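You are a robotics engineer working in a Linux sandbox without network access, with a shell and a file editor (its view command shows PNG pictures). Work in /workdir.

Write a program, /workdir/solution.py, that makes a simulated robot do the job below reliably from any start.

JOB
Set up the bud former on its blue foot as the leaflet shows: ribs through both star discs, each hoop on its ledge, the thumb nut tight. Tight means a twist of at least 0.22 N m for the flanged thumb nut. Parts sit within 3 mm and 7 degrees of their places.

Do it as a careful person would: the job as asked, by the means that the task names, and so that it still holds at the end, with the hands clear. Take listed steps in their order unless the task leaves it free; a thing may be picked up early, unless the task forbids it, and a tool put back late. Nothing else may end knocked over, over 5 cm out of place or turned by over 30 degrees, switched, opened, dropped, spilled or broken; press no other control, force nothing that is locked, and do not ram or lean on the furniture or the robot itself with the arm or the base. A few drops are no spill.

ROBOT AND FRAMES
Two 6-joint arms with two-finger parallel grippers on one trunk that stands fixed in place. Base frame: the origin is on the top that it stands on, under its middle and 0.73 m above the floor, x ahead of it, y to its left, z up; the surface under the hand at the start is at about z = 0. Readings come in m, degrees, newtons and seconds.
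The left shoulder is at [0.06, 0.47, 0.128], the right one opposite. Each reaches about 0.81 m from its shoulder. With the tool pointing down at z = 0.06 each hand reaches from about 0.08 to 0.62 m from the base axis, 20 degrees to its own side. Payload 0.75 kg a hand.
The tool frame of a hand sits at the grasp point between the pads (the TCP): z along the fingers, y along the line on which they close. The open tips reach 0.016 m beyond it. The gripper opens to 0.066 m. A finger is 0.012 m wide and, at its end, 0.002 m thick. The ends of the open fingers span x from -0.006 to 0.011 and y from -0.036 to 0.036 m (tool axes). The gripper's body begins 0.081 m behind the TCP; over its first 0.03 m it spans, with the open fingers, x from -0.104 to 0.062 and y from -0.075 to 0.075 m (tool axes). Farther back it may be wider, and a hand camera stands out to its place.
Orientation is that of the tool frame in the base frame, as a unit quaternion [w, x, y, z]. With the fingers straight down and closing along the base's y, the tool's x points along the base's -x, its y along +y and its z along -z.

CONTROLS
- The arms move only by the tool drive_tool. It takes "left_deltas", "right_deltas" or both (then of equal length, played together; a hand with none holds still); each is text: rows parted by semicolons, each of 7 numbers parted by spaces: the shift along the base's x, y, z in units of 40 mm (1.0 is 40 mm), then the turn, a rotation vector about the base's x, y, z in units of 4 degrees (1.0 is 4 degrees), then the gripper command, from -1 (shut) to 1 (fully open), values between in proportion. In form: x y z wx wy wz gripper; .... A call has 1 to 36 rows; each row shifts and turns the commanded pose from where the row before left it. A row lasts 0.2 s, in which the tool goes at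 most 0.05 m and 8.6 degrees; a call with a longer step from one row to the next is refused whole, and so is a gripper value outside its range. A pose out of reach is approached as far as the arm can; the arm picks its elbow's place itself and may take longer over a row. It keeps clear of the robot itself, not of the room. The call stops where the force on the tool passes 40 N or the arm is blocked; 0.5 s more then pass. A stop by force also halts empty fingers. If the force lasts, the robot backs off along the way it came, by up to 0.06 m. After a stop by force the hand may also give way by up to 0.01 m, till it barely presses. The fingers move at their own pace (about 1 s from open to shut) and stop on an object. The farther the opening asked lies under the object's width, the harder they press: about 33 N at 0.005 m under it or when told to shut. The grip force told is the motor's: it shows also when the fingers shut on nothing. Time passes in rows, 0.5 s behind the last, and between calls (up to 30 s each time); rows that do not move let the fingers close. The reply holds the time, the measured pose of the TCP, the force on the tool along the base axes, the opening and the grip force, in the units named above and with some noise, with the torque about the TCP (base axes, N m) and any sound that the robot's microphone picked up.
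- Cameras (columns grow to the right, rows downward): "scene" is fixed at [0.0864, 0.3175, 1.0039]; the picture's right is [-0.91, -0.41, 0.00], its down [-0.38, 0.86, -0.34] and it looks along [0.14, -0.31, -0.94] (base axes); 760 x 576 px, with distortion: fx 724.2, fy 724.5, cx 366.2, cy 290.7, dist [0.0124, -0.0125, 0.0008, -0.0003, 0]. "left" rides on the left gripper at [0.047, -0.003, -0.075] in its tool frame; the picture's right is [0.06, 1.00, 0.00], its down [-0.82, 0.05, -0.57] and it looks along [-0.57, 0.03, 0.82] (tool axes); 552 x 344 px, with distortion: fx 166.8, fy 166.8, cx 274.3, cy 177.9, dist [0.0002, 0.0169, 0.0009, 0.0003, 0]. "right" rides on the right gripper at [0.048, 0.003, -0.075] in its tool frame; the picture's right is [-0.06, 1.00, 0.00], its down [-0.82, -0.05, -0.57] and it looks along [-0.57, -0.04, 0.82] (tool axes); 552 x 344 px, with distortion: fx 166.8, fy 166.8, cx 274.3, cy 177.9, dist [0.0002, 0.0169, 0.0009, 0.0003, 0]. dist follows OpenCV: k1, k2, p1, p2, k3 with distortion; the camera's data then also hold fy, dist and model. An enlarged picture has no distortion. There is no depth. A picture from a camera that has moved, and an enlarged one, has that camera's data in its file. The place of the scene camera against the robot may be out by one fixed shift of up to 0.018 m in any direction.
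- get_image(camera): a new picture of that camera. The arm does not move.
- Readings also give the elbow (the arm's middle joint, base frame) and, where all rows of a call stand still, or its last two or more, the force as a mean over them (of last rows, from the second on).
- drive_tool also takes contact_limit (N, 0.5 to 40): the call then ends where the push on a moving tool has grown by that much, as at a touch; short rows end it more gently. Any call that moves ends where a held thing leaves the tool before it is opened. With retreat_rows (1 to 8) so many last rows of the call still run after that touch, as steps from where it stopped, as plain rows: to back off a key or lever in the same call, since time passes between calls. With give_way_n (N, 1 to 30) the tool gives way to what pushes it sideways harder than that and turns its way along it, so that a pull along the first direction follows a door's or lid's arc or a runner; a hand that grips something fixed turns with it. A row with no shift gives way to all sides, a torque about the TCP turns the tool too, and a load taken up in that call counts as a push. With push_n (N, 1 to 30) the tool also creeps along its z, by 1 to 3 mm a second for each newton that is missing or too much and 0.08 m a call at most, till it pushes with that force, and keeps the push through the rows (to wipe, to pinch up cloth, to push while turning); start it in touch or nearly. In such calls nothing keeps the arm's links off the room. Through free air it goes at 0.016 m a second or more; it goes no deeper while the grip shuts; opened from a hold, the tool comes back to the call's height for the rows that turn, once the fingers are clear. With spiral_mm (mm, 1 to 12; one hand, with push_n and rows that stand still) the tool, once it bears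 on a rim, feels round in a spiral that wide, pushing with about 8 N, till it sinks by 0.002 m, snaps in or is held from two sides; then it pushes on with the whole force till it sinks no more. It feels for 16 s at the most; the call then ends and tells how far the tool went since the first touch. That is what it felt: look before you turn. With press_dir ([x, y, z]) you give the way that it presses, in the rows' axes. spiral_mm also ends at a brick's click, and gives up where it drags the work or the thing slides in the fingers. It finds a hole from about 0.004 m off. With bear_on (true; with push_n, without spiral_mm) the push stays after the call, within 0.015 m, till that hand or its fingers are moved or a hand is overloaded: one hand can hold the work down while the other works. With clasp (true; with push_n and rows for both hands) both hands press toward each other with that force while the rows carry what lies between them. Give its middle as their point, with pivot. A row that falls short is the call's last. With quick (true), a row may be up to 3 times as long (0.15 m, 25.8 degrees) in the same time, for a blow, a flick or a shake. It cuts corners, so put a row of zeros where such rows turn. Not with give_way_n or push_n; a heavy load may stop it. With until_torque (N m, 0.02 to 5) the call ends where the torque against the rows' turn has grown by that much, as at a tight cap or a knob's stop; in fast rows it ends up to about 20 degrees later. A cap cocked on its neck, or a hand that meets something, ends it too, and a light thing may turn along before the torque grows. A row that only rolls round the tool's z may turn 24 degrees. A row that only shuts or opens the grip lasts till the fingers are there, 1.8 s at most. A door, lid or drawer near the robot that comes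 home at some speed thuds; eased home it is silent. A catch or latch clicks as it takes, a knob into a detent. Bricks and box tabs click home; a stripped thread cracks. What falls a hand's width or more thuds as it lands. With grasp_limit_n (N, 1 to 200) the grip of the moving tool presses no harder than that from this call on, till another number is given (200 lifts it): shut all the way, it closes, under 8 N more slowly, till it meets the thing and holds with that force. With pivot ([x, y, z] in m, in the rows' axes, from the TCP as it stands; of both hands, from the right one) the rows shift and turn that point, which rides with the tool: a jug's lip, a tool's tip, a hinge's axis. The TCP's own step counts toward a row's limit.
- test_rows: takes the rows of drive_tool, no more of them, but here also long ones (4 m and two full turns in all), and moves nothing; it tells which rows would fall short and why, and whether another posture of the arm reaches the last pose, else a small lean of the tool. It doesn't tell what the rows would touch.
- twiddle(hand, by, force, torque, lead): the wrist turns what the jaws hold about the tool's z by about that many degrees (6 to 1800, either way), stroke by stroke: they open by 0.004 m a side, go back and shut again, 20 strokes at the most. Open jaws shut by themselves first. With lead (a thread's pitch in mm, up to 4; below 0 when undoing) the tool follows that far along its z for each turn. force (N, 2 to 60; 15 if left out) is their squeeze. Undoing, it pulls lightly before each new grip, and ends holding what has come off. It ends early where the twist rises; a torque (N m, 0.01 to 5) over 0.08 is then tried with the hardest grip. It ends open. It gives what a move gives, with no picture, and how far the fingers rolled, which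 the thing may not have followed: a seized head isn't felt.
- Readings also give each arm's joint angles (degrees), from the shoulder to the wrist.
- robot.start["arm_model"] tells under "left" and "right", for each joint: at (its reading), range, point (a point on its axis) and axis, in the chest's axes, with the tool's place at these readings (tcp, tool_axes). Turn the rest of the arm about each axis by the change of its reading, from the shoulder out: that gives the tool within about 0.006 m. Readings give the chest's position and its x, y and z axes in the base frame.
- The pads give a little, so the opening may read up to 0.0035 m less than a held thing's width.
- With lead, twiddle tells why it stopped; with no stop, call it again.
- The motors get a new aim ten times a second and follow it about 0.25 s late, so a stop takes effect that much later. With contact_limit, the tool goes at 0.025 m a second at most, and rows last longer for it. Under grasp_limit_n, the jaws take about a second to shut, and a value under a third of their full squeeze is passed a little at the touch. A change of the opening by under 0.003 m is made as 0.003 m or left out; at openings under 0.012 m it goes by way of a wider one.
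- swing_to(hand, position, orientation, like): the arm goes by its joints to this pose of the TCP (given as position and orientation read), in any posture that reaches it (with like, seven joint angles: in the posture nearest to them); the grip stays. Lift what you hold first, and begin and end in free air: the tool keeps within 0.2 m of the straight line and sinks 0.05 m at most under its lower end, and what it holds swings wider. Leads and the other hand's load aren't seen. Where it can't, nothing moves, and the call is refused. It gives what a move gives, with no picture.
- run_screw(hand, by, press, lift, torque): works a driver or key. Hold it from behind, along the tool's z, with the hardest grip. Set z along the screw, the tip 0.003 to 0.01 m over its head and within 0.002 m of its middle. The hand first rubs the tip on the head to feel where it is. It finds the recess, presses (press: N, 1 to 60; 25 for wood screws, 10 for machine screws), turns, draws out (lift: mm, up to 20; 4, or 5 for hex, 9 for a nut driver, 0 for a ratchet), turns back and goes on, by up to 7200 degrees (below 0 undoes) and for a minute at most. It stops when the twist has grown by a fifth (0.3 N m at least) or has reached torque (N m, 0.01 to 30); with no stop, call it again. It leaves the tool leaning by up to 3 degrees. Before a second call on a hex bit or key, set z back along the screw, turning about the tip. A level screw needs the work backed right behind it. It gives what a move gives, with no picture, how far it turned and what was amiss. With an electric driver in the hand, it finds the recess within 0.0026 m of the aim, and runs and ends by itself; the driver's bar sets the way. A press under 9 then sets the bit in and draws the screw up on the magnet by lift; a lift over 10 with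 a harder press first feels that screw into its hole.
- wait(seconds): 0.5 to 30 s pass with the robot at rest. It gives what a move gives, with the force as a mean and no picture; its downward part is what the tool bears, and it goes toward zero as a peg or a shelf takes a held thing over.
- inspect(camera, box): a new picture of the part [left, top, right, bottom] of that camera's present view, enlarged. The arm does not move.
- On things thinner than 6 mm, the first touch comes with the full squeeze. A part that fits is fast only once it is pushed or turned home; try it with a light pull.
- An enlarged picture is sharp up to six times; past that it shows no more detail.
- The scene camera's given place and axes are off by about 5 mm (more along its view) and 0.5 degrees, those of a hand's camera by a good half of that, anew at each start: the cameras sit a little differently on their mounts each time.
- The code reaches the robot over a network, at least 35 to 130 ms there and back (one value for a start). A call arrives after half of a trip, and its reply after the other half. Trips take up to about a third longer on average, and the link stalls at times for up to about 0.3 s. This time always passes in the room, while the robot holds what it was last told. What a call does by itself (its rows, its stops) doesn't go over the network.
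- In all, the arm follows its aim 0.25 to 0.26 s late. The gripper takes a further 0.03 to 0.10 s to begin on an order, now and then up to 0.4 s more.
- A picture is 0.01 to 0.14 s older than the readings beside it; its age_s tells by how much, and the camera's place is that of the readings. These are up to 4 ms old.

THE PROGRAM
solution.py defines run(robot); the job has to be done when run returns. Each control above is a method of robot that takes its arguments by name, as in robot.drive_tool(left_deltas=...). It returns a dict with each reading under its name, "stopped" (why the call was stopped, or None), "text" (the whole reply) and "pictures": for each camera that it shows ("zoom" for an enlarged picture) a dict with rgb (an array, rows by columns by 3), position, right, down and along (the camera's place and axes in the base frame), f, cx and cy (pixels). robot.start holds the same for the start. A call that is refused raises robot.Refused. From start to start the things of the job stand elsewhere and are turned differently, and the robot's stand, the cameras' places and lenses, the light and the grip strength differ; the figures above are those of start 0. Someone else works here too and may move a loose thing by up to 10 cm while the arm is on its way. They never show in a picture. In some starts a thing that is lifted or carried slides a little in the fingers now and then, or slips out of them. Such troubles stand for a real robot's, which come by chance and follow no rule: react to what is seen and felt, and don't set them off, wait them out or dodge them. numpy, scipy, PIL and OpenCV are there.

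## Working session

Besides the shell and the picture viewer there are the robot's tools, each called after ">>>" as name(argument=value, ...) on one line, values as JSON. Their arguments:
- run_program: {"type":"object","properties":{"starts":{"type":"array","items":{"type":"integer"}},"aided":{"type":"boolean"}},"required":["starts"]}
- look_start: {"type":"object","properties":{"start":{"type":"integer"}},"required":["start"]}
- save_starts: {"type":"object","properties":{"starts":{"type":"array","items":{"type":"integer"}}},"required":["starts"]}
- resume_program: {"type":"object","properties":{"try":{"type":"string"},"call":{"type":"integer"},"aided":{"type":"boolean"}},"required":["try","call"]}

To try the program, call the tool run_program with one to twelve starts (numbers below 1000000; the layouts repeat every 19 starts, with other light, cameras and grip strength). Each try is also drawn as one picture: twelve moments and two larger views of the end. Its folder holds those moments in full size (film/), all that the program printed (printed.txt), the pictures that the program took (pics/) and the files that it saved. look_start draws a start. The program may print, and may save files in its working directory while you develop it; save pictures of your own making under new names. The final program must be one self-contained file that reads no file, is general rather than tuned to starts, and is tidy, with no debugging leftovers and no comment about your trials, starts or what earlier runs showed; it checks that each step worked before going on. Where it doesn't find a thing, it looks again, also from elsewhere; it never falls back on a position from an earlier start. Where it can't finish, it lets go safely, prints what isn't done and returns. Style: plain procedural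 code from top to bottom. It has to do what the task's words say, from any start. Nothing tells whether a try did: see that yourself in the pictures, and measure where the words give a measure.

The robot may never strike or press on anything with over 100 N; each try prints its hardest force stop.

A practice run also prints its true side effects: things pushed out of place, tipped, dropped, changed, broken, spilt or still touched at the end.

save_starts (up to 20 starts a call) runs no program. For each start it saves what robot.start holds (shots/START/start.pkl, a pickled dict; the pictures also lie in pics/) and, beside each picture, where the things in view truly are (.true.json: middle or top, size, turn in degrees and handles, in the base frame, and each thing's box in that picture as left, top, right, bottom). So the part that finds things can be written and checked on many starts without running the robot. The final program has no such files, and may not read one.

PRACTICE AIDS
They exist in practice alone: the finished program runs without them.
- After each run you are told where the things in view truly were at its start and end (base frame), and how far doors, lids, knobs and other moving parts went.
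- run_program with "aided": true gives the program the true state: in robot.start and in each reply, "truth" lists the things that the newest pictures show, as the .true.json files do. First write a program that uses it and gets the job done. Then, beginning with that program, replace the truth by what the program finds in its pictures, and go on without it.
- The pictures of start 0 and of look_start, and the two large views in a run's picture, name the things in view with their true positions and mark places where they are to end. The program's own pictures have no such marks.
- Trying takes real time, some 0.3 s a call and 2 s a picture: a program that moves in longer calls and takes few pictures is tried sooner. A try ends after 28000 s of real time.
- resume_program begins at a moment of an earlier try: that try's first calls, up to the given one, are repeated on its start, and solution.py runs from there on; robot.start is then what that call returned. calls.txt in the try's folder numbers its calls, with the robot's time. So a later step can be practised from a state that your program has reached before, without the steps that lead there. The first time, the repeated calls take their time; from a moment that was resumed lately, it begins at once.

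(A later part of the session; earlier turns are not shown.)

View /workdir/v/a.png

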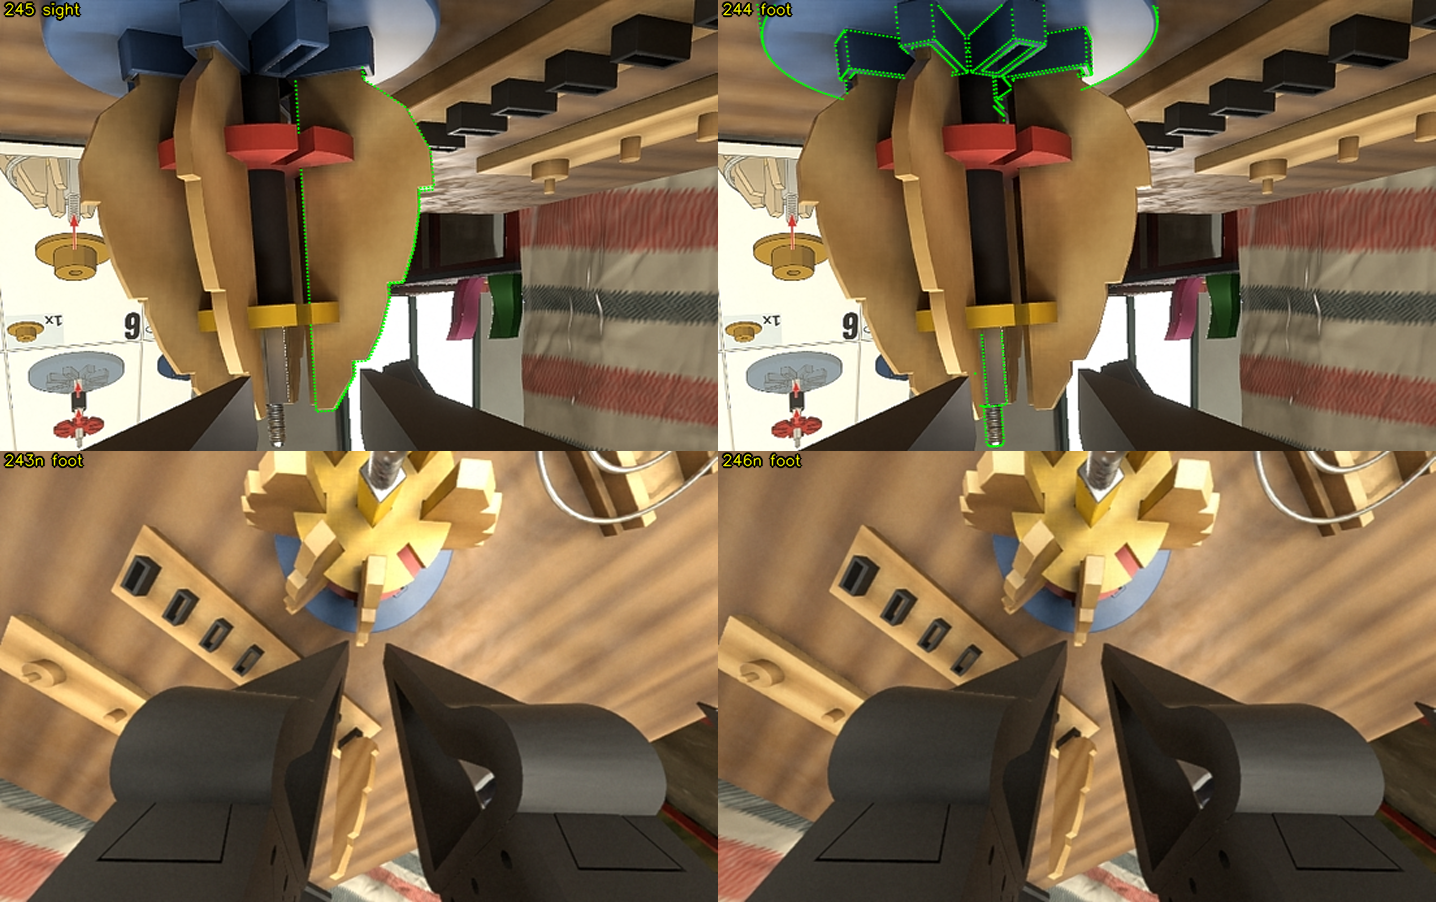

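```bash
cd /workdir && ls && wc -l src/*.py && cat exp.py && cat build.sh && cp -r src src_v9 && ls runs | tail -20
```

```text
__pycache__
build.sh
dev.py
dry.py
exp.py
exp_drop.py
exp_grip.py
exp_jam.py
exp_rib.py
exp_t.py
lg.sh
lib0.py
mont.py
mv.py
pics
runs
shots
sm.py
solution.py
src
src_v1
src_v2
src_v3
src_v4
src_v5
src_v6
src_v7
src_v8
start0
sv.py
t1.py
t10.py
t11.py
t12.py
t13.py
t14.py
t15.py
t16.py
t17.py
t18.py
t19.py
t2.py
t20.py
t21.py
t22.py
t23.py
t24.py
t25.py
t26.py
t27.py
t28.py
t29.py
t3.py
t30.py
t31.py
t32.py
t33.py
t34.py
t35.py
t36.py
t37.py
t38.py
t39.py
t4.py
t40.py
t41.py
t42.py
t43.py
t44.py
t45.py
t46.py
t47.py
t48.py
t49.py
t5.py
t50.py
t51.py
t52.py
t53.py
t54.py
t55.py
t56.py
t57.py
t58.py
t6.py
t60.py
t61.py
t62.py
t63.py
t64.py
t65.py
t66.py
t67.py
t68.py
t69.py
t7.py
t70.py
t71.py
t72.py
t73.py
t74.py
t75.py
t76.py
t77.py
t78.py
t79.py
t8.py
t80.py
t81.py
t81a.txt
t82.py
t83.py
t84.py
t85.py
t86.py
t87.py
t88.py
t88a.txt
t89.py
t89a.txt
t9.py
t90.py
t90a.txt
v
   164 src/a_geo.py
   177 src/b_fit.py
   133 src/c_parts.py
   109 src/d_arm.py
   223 src/e_move.py
   118 src/f_look.py
   298 src/g_find.py
   202 src/h_plan.py
   260 src/i_act.py
   273 src/j_set.py
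    88 src/k_run.py
   119 src/z_debug.py
  2164 total


_log, TROUBLES = log, [0]


def log(*a):
    _log(*a)
    if a[0] == "PRINT" and "Mishap" in a[1]:
        TROUBLES[0] += 1
        keep("mishap", picture("scene", [things["foot"]["T"][:3, 3] + 80 * Z], 250))
    if a[0] == "PLACE" and "hoop" in a[1]:
        keep("lifted", picture("scene", [things[a[1]]["T"][:3, 3]], 160))
    if a[0] in ("PLAN", "HANDOVER", "TROUBLE", "refoot") and (TROUBLES[0] > 6 or state["readings"]["clock"] > 2300):
        raise RuntimeError("limit")
#!/bin/bash
# build.sh [exp.py] [state files...]
cd /workdir; cat src/[a-y]_*.py src/z_debug.py ${1:-exp.py} > solution.py; shift
if [ -n "$1" ]; then echo "RESUME = [" >> solution.py; for f in "$@"; do echo "'$(base64 -w0 $f)'," >> solution.py; done; echo "]" >> solution.py; fi
python3 -m py_compile solution.py
030_start152
030_start153
030_start154
030_start155
030_start156
030_start161
030_start168
030_start170
031_start154
033_start157
033_start158
033_start160
033_start163
033_start166
033_start167
033_start169
033_start171
034_start166
035_start166
036_start166
```

```bash
cd /workdir && cat src/a_geo.py src/b_fit.py src/c_parts.py
```

```text
from itertools import product

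import cv2
import numpy as np
from scipy.optimize import least_squares
from scipy.spatial import ConvexHull
from scipy.spatial.transform import Rotation

# Lengths are in millimetres and angles in degrees. A pose is a 4 x 4 matrix.

X, Y, Z = np.eye(3)
SAME = np.eye(4)


# ---------------------------------------------------------------- poses

def pose(shift=(0, 0, 0), turn=(0, 0, 0)):
    T = np.eye(4)
    T[:3, :3] = cv2.Rodrigues(np.radians(np.array(turn, float)))[0]
    T[:3, 3] = shift
    return T


def spin(angle):
    return pose(turn=(0, 0, angle))


def inv(T):
    return np.linalg.inv(T)


def apply(T, points):
    return np.asarray(points, float) @ T[:3, :3].T + T[:3, 3]


def turn_of(T):
    axis = np.array([T[2, 1] - T[1, 2], T[0, 2] - T[2, 0], T[1, 0] - T[0, 1]]) / 2
    return np.degrees(axis if norm(axis) < 1e-3 and np.trace(T) > 3 else cv2.Rodrigues(T[:3, :3].copy())[0][:, 0])


def dot(a, b):
    return np.einsum("...i,...i->...", a, b)


def norm(v):
    return np.sqrt(dot(v, v))


def unit(v):
    return v / np.maximum(norm(v), 1e-9)[..., None]


def azimuth(v):
    return np.degrees(np.arctan2(v[1], v[0]))


def heading(angle):
    return np.array([np.cos(np.radians(angle)), np.sin(np.radians(angle)), 0.0])


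def wrap(angle, period=360):
    return (angle + period / 2) % period - period / 2


def cheapness(option):
    return option[0]


def tilt_of(T):
    return np.degrees(np.arccos(np.clip(T[2, 2], -1, 1)))


def levelled(T):
    return pose((T[0, 3], T[1, 3], 0), (0, 0, azimuth(T[:3, 0])))


def nudged(T, step):
    """T shifted by step[:3] and turned about its own origin by step[3:], in the outer frame's axes."""
    N = pose(turn=step[3:]) @ T
    N[:3, 3] = T[:3, 3] + step[:3]
    return N


def gap(A, B):
    """The step that nudges pose A onto pose B."""
    return np.r_[B[:3, 3] - A[:3, 3], turn_of(B @ inv(A))]


# ---------------------------------------------------------------- shapes

def prism(outline, z0, z1):
    return np.array([[x, y, z] for z in (z0, z1) for x, y in outline], float)


def block(x0, x1, y0, y1, z0, z1):
    return prism([(x0, y0), (x1, y0), (x1, y1), (x0, y1)], z0, z1)


def circle(radius, sides=48, start=0):
    return [radius * heading(start + 360 * k / sides)[:2] for k in range(sides)]


def rod(radius, z0, z1, sides=32):
    return prism(circle(radius, sides), z0, z1)


def around(pieces, count):
    return [apply(spin(360 * k / count), p) for k in range(count) for p in pieces]


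def shape(pieces, spacing=1.5):
    """A rigid body made of convex pieces: their bounding planes, and points on its edges and on its skin."""
    planes, rows, skin = [], [], []
    for index, corners in enumerate(pieces):
        hull = ConvexHull(corners)
        planes.append(hull.equations[np.unique(hull.equations.round(4) + 0.0, axis=0, return_index=True)[1]])
        for face, neighbours in enumerate(hull.neighbors):
            triangle = corners[hull.simplices[face]]
            count = int(norm(triangle - np.roll(triangle, 1, 0)).max() / (2.5 * spacing)) + 1
            i, j = np.triu_indices(count + 1)
            skin.append(np.stack([i, j - i, count - j], 1) @ triangle / count)
            for k, other in enumerate(neighbours):
                n1, n2 = hull.equations[face, :3], hull.equations[other, :3]
                if other > face and n1 @ n2 < 0.9995:
                    a, b = np.delete(triangle, k, 0)
                    count = max(1, round(norm(b - a) / spacing))
                    rows += [[index, *a + (b - a) * (m + 0.5) / count, *unit(b - a), *n1, *n2] for m in range(count)]
    rows, corners = np.array(rows), np.vstack(pieces)
    for index, p in enumerate(planes):
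        rows = rows[((rows[:, 1:4] @ p[:, :3].T + p[:, 3]).max(1) > 0.02) | (rows[:, 0] == index)]
    skin = np.vstack([corners, *skin])
    skin = skin[np.unique((skin // (2.5 * spacing)).astype(int), axis=0, return_index=True)[1]]
    middle = (corners.min(0) + corners.max(0)) / 2
    return dict(planes=planes, points=rows[:, 1:4], along=rows[:, 4:7], n1=rows[:, 7:10], n2=rows[:, 10:],
                corners=corners, skin=skin, middle=middle, radius=norm(corners - middle).max())


def hidden(points, eye, bodies):
    """Which points one of the (shape, pose) bodies hides from the eye."""
    out, rays, far = np.zeros(len(points), bool), unit(points - eye), norm(points - eye)
    for body, T in bodies:
        middle = apply(T, body["middle"]) - eye
        near = np.flatnonzero(~out & (norm(rays * np.clip(rays @ middle, 0, far)[:, None] - middle) < body["radius"]))
        ends = apply(inv(T), np.vstack([eye, points[near]])).T if len(near) else None
        for planes in body["planes"] if len(near) else ():
            heights = planes[:, :3] @ ends + planes[:, 3:] + 0.1
            start, facing = np.abs(heights[:, :1]), heights[:, 0] > 0
            cross = start / (start + np.maximum(np.sign(heights[:, :1]) * -heights[:, 1:], 1e-9))
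            out[near] |= cross[facing].max(0, initial=0) + 1e-6 < cross[~facing].min(0, initial=1)
    return out


def clearance(bodies, cloud):
    """How near the (shape, pose) bodies come to the table or to a point of the cloud, 40 at the most."""
    least = 40
    for body, T in bodies:
        offset = cloud - apply(T, body["middle"])
        near = apply(inv(T), cloud[dot(offset, offset) < (body["radius"] + least) ** 2])
        least = min(least, apply(T, body["corners"])[:, 2].min())
        for planes in body["planes"] if len(near) else ():
            least = min(least, (planes[:, :3] @ near.T + planes[:, 3:]).max(0).min())
        if least < -2:
            break
    return least


# ---------------------------------------------------------------- fitting shapes to pictures

def slopes_of(image):
    soft = cv2.GaussianBlur(np.sqrt(image.astype(np.float32) + 8) * 16, (0, 0), 0.9)
    return [np.atleast_3d(cv2.Sobel(soft, -1, *order, scale=0.125)) for order in ((1, 0), (0, 1))]


def make_view(picture):
    """A picture with its camera's pose and its colour gradients."""
    T = np.eye(4)
    axes = np.stack([picture["right"], picture["down"], picture["along"]], 1)
    T[:3, :3] = Rotation.from_matrix(axes).as_matrix()
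    T[:3, 3] = np.array(picture["position"]) * 1000
    rgb = np.ascontiguousarray(picture["rgb"])
    return dict(T=T, rgb=rgb, slopes=slopes_of(rgb), f=np.array([picture["f"], picture.get("fy", picture["f"])]),
                centre=np.array([picture["cx"], picture["cy"]]), dist=picture.get("dist"))


def project(view, points):
    p = apply(inv(view["T"]), points)
    xy = p[..., :2] / np.maximum(p[..., 2:], 1e-3)
    if view["dist"] is not None:
        k1, k2, p1, p2, _ = view["dist"]
        xy = np.clip(xy, -3, 3)
        x, y, r2 = xy[..., 0], xy[..., 1], (xy ** 2).sum(-1)
        s = 1 + k1 * r2 + k2 * r2 ** 2
        xy = np.stack([x * s + 2 * p1 * x * y + p2 * (r2 + 2 * x * x), y * s + p1 * (r2 + 2 * y * y) + 2 * p2 * x * y], -1)
    return xy * view["f"] + view["centre"]


def in_frame(view, uv, margin=3):
    size = np.array(view["rgb"].shape[1::-1])
    return ((uv >= margin) & (uv < size - margin)).all(-1)


def sample(image, uv):
    uv = uv.astype(np.float32)
    return cv2.remap(image, uv[..., 0], uv[..., 1], cv2.INTER_LINEAR, borderMode=cv2.BORDER_CONSTANT)


def moments(gx, gy):
    return dot(gx, gx), dot(gx, gy), dot(gy, gy)


def edge_strength(xx, xy, yy, nx, ny, share):
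    """How sharply the colour changes along the normal, less a share of its change across it."""
    along = xx * (nx * nx) + xy * (2 * nx * ny) + yy * (ny * ny)
    return np.maximum(np.sqrt(np.abs(along)) - share * np.sqrt(np.abs(xx + yy - along)), 0)


def seen_edges(view, bodies, others=(), most=900):
    """Points and directions along those edges of the (shape, pose) bodies that the view should show."""
    eye, points, along = view["T"][:3, 3], [], []
    for body, T in bodies:
        ray = unit(apply(inv(T), eye) - body["points"])
        f1, f2 = (ray * body["n1"]).sum(1) > 0, (ray * body["n2"]).sum(1) > 0
        sharp = (body["n1"] * body["n2"]).sum(1) < 0.7
        keep = ((f1 != f2) | (sharp & f1)) & (np.abs((ray * body["along"]).sum(1)) < 0.97)
        points.append(apply(T, body["points"][keep]))
        along.append(body["along"][keep] @ T[:3, :3].T)
    points, along = np.vstack(points), np.vstack(along)
    keep = np.flatnonzero(in_frame(view, project(view, points)))
    keep = np.random.default_rng(0).permutation(keep)[:2 * most]
    keep = keep[~hidden(points[keep], eye, [*bodies, *others])][:most]
    return points[keep], along[keep]


def edge_normals(view, points, along):
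    uv = project(view, points)
    d = unit(project(view, points + 0.2 * along) - uv)
    return uv, np.stack([-d[..., 1], d[..., 0]], -1)


def edge_offsets(view, uv, normal, reach):
    """For each point, how many pixels along its normal the likeliest edge lies, and how plain it is."""
    steps = np.arange(-np.ceil(reach) - 1, np.ceil(reach) + 1.1, 0.5)
    probes = uv[:, None] + normal[:, None] * steps[:, None]
    s = edge_strength(*moments(*[sample(g, probes) for g in view["slopes"]]), normal[:, :1], normal[:, 1:], 0.7)
    left, mid, right = s[:, :-2], s[:, 1:-1], s[:, 2:]
    plain = mid / (mid + 3.0) * ((mid >= left) & (mid > right) & (mid > 0.8))
    best = (plain * np.exp(-0.5 * (steps[1:-1] / (0.7 * reach)) ** 2)).argmax(1)
    k = np.arange(len(uv)), best
    fine = 0.25 * (right[k] - left[k]) / np.maximum(2 * mid[k] - left[k] - right[k], 1e-6)
    return steps[1:-1][best] + np.clip(fine, -0.25, 0.25), plain[k]


def fit(views, parts, T, spread, others=(), reaches=(8, 5, 3, 2), prior=None):
    """Refine the pose T of a group of (shape, pose within the group) parts on the edges in the views.

    spread is the doubt about the prior pose, as six numbers or as a covariance. Returns the pose, the share of
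    the expected edges that the pictures bear out, and the covariance that is left.
    """
    prior = T if prior is None else prior
    spread = np.array(spread, float)
    trust = np.diag(spread ** -2.0) if spread.ndim == 1 else np.linalg.inv(spread)
    info, share = trust, 0.0
    for stage, reach in enumerate(reaches):
        if stage in (0, 2):
            edges = [seen_edges(v, [(b, T @ P) for b, P in parts], [*others, *v.get("fingers", ())]) for v in views]
            edges = [(v, apply(inv(T), p), a @ T[:3, :3]) for v, (p, a) in zip(views, edges) if len(p) >= 8]
        if not edges:
            break
        for _ in range(3):
            rows, offsets, plains = [], [], []
            for view, local, along in edges:
                points = apply(T, local)
                uv, normal = edge_normals(view, points, along @ T[:3, :3].T)
                offset, plain = edge_offsets(view, uv, normal, reach)
                slope = np.stack([((project(view, points + 0.05 * e) - uv) * normal).sum(1) * 20 for e in (X, Y, Z)], 1)
                rows.append(np.hstack([slope, np.radians(np.cross(points - T[:3, 3], slope))]))
                offsets.append(offset)
                plains.append(plain)
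            J, offset, plain = np.vstack(rows), np.concatenate(offsets), np.concatenate(plains)
            step = np.zeros(6)
            for _ in range(4):
                miss = offset - J @ step
                weight = plain / (1 + (miss / (0.35 * reach)) ** 2) ** 2 * min(1, 150 / len(plain))
                info = trust + J.T @ (J * weight[:, None])
                step = np.linalg.solve(info, J.T @ (weight * offset) + trust @ gap(T, prior))
            T = nudged(T, step)
            share = np.mean((plain > 0.25) & (np.abs(miss) < 1.2))
    return T, share, np.linalg.inv(info)


def edge_maps(slopes, blur):
    """Edge strength for each of eight directions in turn, spread over a few pixels."""
    sums = moments(*slopes)
    for k in range(8):
        s = edge_strength(*sums, *heading(22.5 * k)[:2].astype(np.float32), 1.5)
        s = cv2.GaussianBlur(s / (s + 5), (0, 0), blur)
        yield s - cv2.GaussianBlur(s, (0, 0), 4 * blur)


def slide(view, parts, poses, reach, others=(), keep=3, most=300, weight=1):
    """Slide the parts' outline over the picture by up to reach pixels, for each pose; the best few results."""
    if "maps" not in view:
        view["maps"] = [np.int8(125 * m) for m in edge_maps(view["slopes"], 1.5)]
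    reach, found = int(reach), []
    for T in poses:
        points, along = seen_edges(view, [(b, T @ P) for b, P in parts], [*others, *view.get("fingers", ())], most)
        if len(points) < 8:
            continue
        uv, normal = edge_normals(view, points, along)
        kinds = np.round(np.degrees(np.arctan2(normal[:, 1], normal[:, 0])) / 22.5).astype(int) % 8
        score = np.zeros((2 * reach + 1, 2 * reach + 1), np.float32)
        for k, (u, v) in zip(kinds, uv.round().astype(int) - reach):
            patch = view["maps"][k][max(v, 0):v + 2 * reach + 1, max(u, 0):u + 2 * reach + 1]
            score[max(-v, 0):, max(-u, 0):][:len(patch), :patch.shape[1]] += patch
        score = score * np.float32(weight) / len(points)
        depth = np.median(apply(inv(view["T"]), points)[:, 2])
        peaks = np.argwhere((score > 0) & (score == cv2.dilate(score, np.ones((7, 7), np.uint8))))
        for v, u in peaks[np.argsort(-score[tuple(peaks.T)])[:keep]]:
            shift = view["T"][:3, :2] @ ((np.array([u, v]) - reach) / view["f"] * depth)
            found.append((score[v, u], pose(shift) @ T))
    return [T for _, T in sorted(found, key=lambda f: -f[0])[:keep]]


def match(view, parts, poses, reach, spread, others=(), keep=3):
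    """Search round the poses and refine the best few; the one that the picture bears out best."""
    fits = [fit([view], parts, T, spread, others, (6, 4, 3, 2), min(poses, key=lambda P: norm(gap(P, T))))
            for T in slide(view, parts, poses, reach, others, keep=keep)]
    return max(fits, key=lambda f: f[1], default=(poses[0], 0.0, np.diag(np.full(6, 1e4))))


def squared(views, kind, T):
    """A disc or the foot looks the same an eighth of a turn on, but for its square. The one of the two that shows."""
    if "square" not in KINDS[kind]:
        return T
    plain = np.zeros(2)
    for view, k in product(views, (0, 1)):
        points, along = seen_edges(view, [(KINDS[kind]["square"], T @ spin(45 * k))], view["fingers"])
        if len(points) >= 8:
            plain[k] += edge_offsets(view, *edge_normals(view, points, along), 1.5)[1].mean()
    log("square", kind, plain)
    return T @ spin(45 * plain.argmax())


# ---------------------------------------------------------------- the parts of the kit

PLATE_TOP, SOCKET_TOP, SQUARE_TOP, ROD_TOP, RIB_TOP = 16.0, 27.9, 153.7, 172.0, 156.0
RACK_TOP, RACK_PITCH = 12.0, 36.0
RACK_MIDDLE = pose((-33, -3.5 * RACK_PITCH, RACK_TOP))
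TAB = np.array([33.0, 0, 0])


def foot_pieces():
    walls = [block(16.8, 49.5, 3.43, 6.3, PLATE_TOP, SOCKET_TOP), block(16.8, 49.5, -6.3, -3.43, PLATE_TOP, SOCKET_TOP),
             block(16.8, 19.68, -3.43, 3.43, PLATE_TOP, SOCKET_TOP), block(46.65, 49.5, -3.43, 3.43, PLATE_TOP, SOCKET_TOP)]
    tip = np.vstack([rod(3.94, SQUARE_TOP, ROD_TOP - 0.9, 24), rod(3.04, SQUARE_TOP, ROD_TOP, 24)])
    return [block(-4.82, 4.82, -4.82, 4.82, PLATE_TOP, SQUARE_TOP), tip, rod(75, 0, PLATE_TOP - 1.5, 72)] + around(walls, 8)


def disc_pieces(radius):
    """Eight teeth round a core with a square hole. The slots lie at whole multiples of 45 degrees."""
    mouth = np.degrees(np.arcsin(3.4 / radius))
    a, b = (19.3, 3.4), apply(spin(45), (19.3, -3.4, 0))[:2]
    tooth = prism([a, *[radius * heading(t)[:2] for t in np.linspace(mouth, 45 - mouth, 6)], b], 0, 8)
    half = np.array([(5.3, 5.3), a, b, 19.3 * heading(45)[:2]])
    return around([prism([*half, *half * (1, -1)], 0, 8)], 4) + around([tooth], 8)


def rib_pieces():
    """x runs outward from the former's axis and z upward from the end of the tab."""
    outlines = [[(46, 0), (46, 14.85)], [(46, 14.85), (62.2, 26.8), (70.85, 42.2), (72, 55.2)],
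                [(66.1, 55.2), (66.1, 62.5), (63.55, 76.3), (59, 89.3)],
                [(53.1, 89.3), (53.1, 95.6), (49.1, 108.6), (43.1, 119.75)], [(37.1, 119.75), (37.1, 125.6), (27.9, 140)]]
    return [np.array([(r, y, z) for r, z in [(20, o[0][1]), *o, (20, o[-1][1])] for y in (-3, 3)], float) for o in outlines]


def rack_pieces():
    """The board and sockets that the ribs come in, with the first rib's frame at the origin."""
    sockets = [block(16.5, 49.4, k * RACK_PITCH - 5.3, k * RACK_PITCH + 5.3, 0, 13.1) for k in range(8)]
    return [block(-2.8, 69, -20, 7 * RACK_PITCH + 20, -RACK_TOP, 0)] + sockets


def hoop_pieces(radius):
    wire = [(radius + r, 0, z) for r, z in circle(1.6, 8)]
    return around([np.vstack([wire, apply(spin(10), wire)])], 36)


def grasp(point, lean, depth, flip=0, side=0):
    """The tool's pose on a part: it closes along the part's y on the point, which lies depth beyond the TCP."""
    return pose(point, (side, 0, 0)) @ pose(turn=(0, 180 - lean, 0)) @ spin(flip) @ pose((-2.5, 0, -depth))


def rests(pieces, tip, angles):
    """Poses of a part that lies on the table, tipped over by a turn and with its middle above the origin."""
    corners = apply(pose(turn=tip), np.vstack(pieces))
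    low, high = corners.min(0), corners.max(0)
    return [spin(a) @ pose(-np.r_[(low + high)[:2] / 2, low[2]], tip) for a in angles]


def sleeve_kind(height):
    ends = [SAME, pose((0, 0, height), (0, 180, 0))]
    pieces = [rod(12, 0, height), rod(7.45, -0.1, height + 0.1)]
    return dict(pieces=pieces, turns=[end @ spin(a) for end in ends for a in range(0, 360, 15)],
                rests={height: [SAME], 12: rests(pieces, (0, 90, 0), range(0, 180, 12))},
                grasps=[(0.0, 24, grasp((0, 0, height - 11), lean, 8)) for lean in range(-100, 101, 10)])


def disc_kind(radius):
    """A disc is wider than the jaws, so they pinch two or three of its teeth by the outer corners."""
    grasps = []
    for teeth, overlap in ((2, 3.2), (3, 4.5)):
        x, y, _ = radius * heading(22.5 * teeth - np.degrees(np.arcsin(3.4 / radius)))
        for lean, flip, low, turn in product(range(-10, 51, 10), (0, 180), (-5, -2, 1.5), (0, 45)) if y < 30 else ():
            G = grasp((0, 0, 0), lean, 16, flip)
            pad = apply(G, np.vstack([np.linspace((a, 0, 16), (b, 0, -29.4), 90) for a, b in ((-2.6, -19.5), (7.6, 16.4))]))
            lift = low - pad[:, 2].min()
            front = pad[np.abs(pad[:, 2] + lift - 4) < 4, 0].max()
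            cost = abs(lean - 20) / 15 + (low + 5) / 2 + 1.5 * (teeth == 2)
            grasps.append((cost, 2 * y, spin(turn + 22.5 * teeth) @ pose((overlap - x - front, 0, lift)) @ G))
    return dict(pieces=disc_pieces(radius), turns=[spin(a) for a in range(0, 360, 90)], grasps=grasps,
                square=shape([block(-5.3, 5.3, -5.3, 5.3, 7.8, 8)], 0.5),
                rests={z + 8: [pose((0, 0, z), (0, 0, a)) for a in range(0, 45, 5)] for z in (24, 0)})


def rib_kind():
    """A rib is held by its faces, or by its edges where it lies flat."""
    points = (28, 126), (33, 113), (41, 100), (49, 84), (55, 68), (57, 44)
    grasps = [(abs(lean + 15) / 40 + abs(z - 70) / 80, 6, grasp((r, 0, z), lean, 8, flip))
              for (r, z), lean, flip in product(points, range(-80, 51, 10), (0, 180))]
    grasps += [(5 + abs(lean) / 20, 51.5, pose((45.75, 0, 49), (side, 0, 0)) @ spin(90) @ grasp((0, 0, 0), lean, 14.7, flip))
               for side, lean, flip in product((90, -90), (-15, 0, 15), (0, 180))]
    return dict(pieces=rib_pieces(), turns=[SAME], grasps=grasps,
                rests={6: [T for side in (90, -90) for T in rests(rib_pieces(), (side, 0, 0), range(0, 360, 5))]})


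def hoop_kind(radius):
    """A hoop is held by its wire, about which its weight may turn it."""
    grasps = [(abs(lean) / 30 + abs(side + 20) / 20 + depth - 7.5, 4, grasp((0, radius, 0), lean, depth, flip, side))
              for lean, flip, side, depth in product(range(-30, 31, 15), (0, 180), (0, -15, -24, -33), (7.5, 10, 15.5))]
    drooped = [apply(pose(radius * Y, a * X) @ pose(-radius * Y), rod(radius + 1.6, -1.6, 1.6)) for a in (0, 30, 60)]
    return dict(pieces=hoop_pieces(radius), turns=[spin(a) for a in range(0, 360, 10)], radius=radius,
                grasps=grasps, rests={z: [pose((0, 0, z))] for z in (30, 2)}, carried=shape([np.vstack(drooped)], 10))


def nut_kind():
    """The nut is held by its knob, or by its flange where it has tipped over."""
    pieces = [rod(27, 0, 3.8), rod(15, 3.8, 20, 12), rod(4.5, -0.1, 20.1)]
    grasps = [(abs(lean) / 8, 29, spin(15) @ grasp((0, 0, 13), lean, 10)) for lean in range(-30, 31, 10)]
    grasps += [(5, 54, grasp((0, 0, 2), lean, 9)) for lean in range(105, 256, 15)]
    return dict(pieces=pieces, turns=[spin(a) for a in range(0, 360, 30)], grasps=grasps,
                rests={4: [spin(a) for a in (0, 10, 20)], 20: rests(pieces, (0, 180, 0), [0]),
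                       22: rests(pieces, (0, 126.5, 0), range(0, 360, 15))})


def make_kinds():
    """For each kind of part: its shape, the turns that map it onto itself, its ways to rest and to be held."""
    kinds = {"short sleeve": sleeve_kind(36), "long sleeve": sleeve_kind(52),
             "wide disc": disc_kind(42), "narrow disc": disc_kind(33), "rib": rib_kind(),
             "large hoop": hoop_kind(69.5), "middle hoop": hoop_kind(56.5), "small hoop": hoop_kind(40.5),
             "nut": nut_kind(), "foot": dict(pieces=foot_pieces(), square=shape(foot_pieces()[:1])),
             "rack": dict(pieces=rack_pieces(), rests={18: [spin(a) @ RACK_MIDDLE for a in range(0, 180, 2)]})}
    for kind in kinds.values():
        kind["body"] = shape(kind["pieces"])
        kind["hull"] = shape([np.vstack(kind["pieces"])], 10) if "grasps" in kind else kind["body"]
        kind.setdefault("carried", kind["hull"])
    return kinds


KINDS = make_kinds()
RIBS = [f"rib {k + 1}" for k in range(8)]
HOOPS = ["large hoop", "middle hoop", "small hoop"]
SEAT_HEIGHTS = {"short sleeve": PLATE_TOP, "wide disc": 52, "long sleeve": 60, "narrow disc": 112, "rib": PLATE_TOP,
                "large hoop": 73, "middle hoop": 107, "small hoop": 137.5, "nut": 163.5}
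CAGE = shape([np.vstack(around(rib_pieces(), 8)) + PLATE_TOP * Z], 20)
LEAFLET = shape([apply(pose(turn=(0, 30.5, 0)), block(0, 1, -212, 212, 0, 300))], 5)
```

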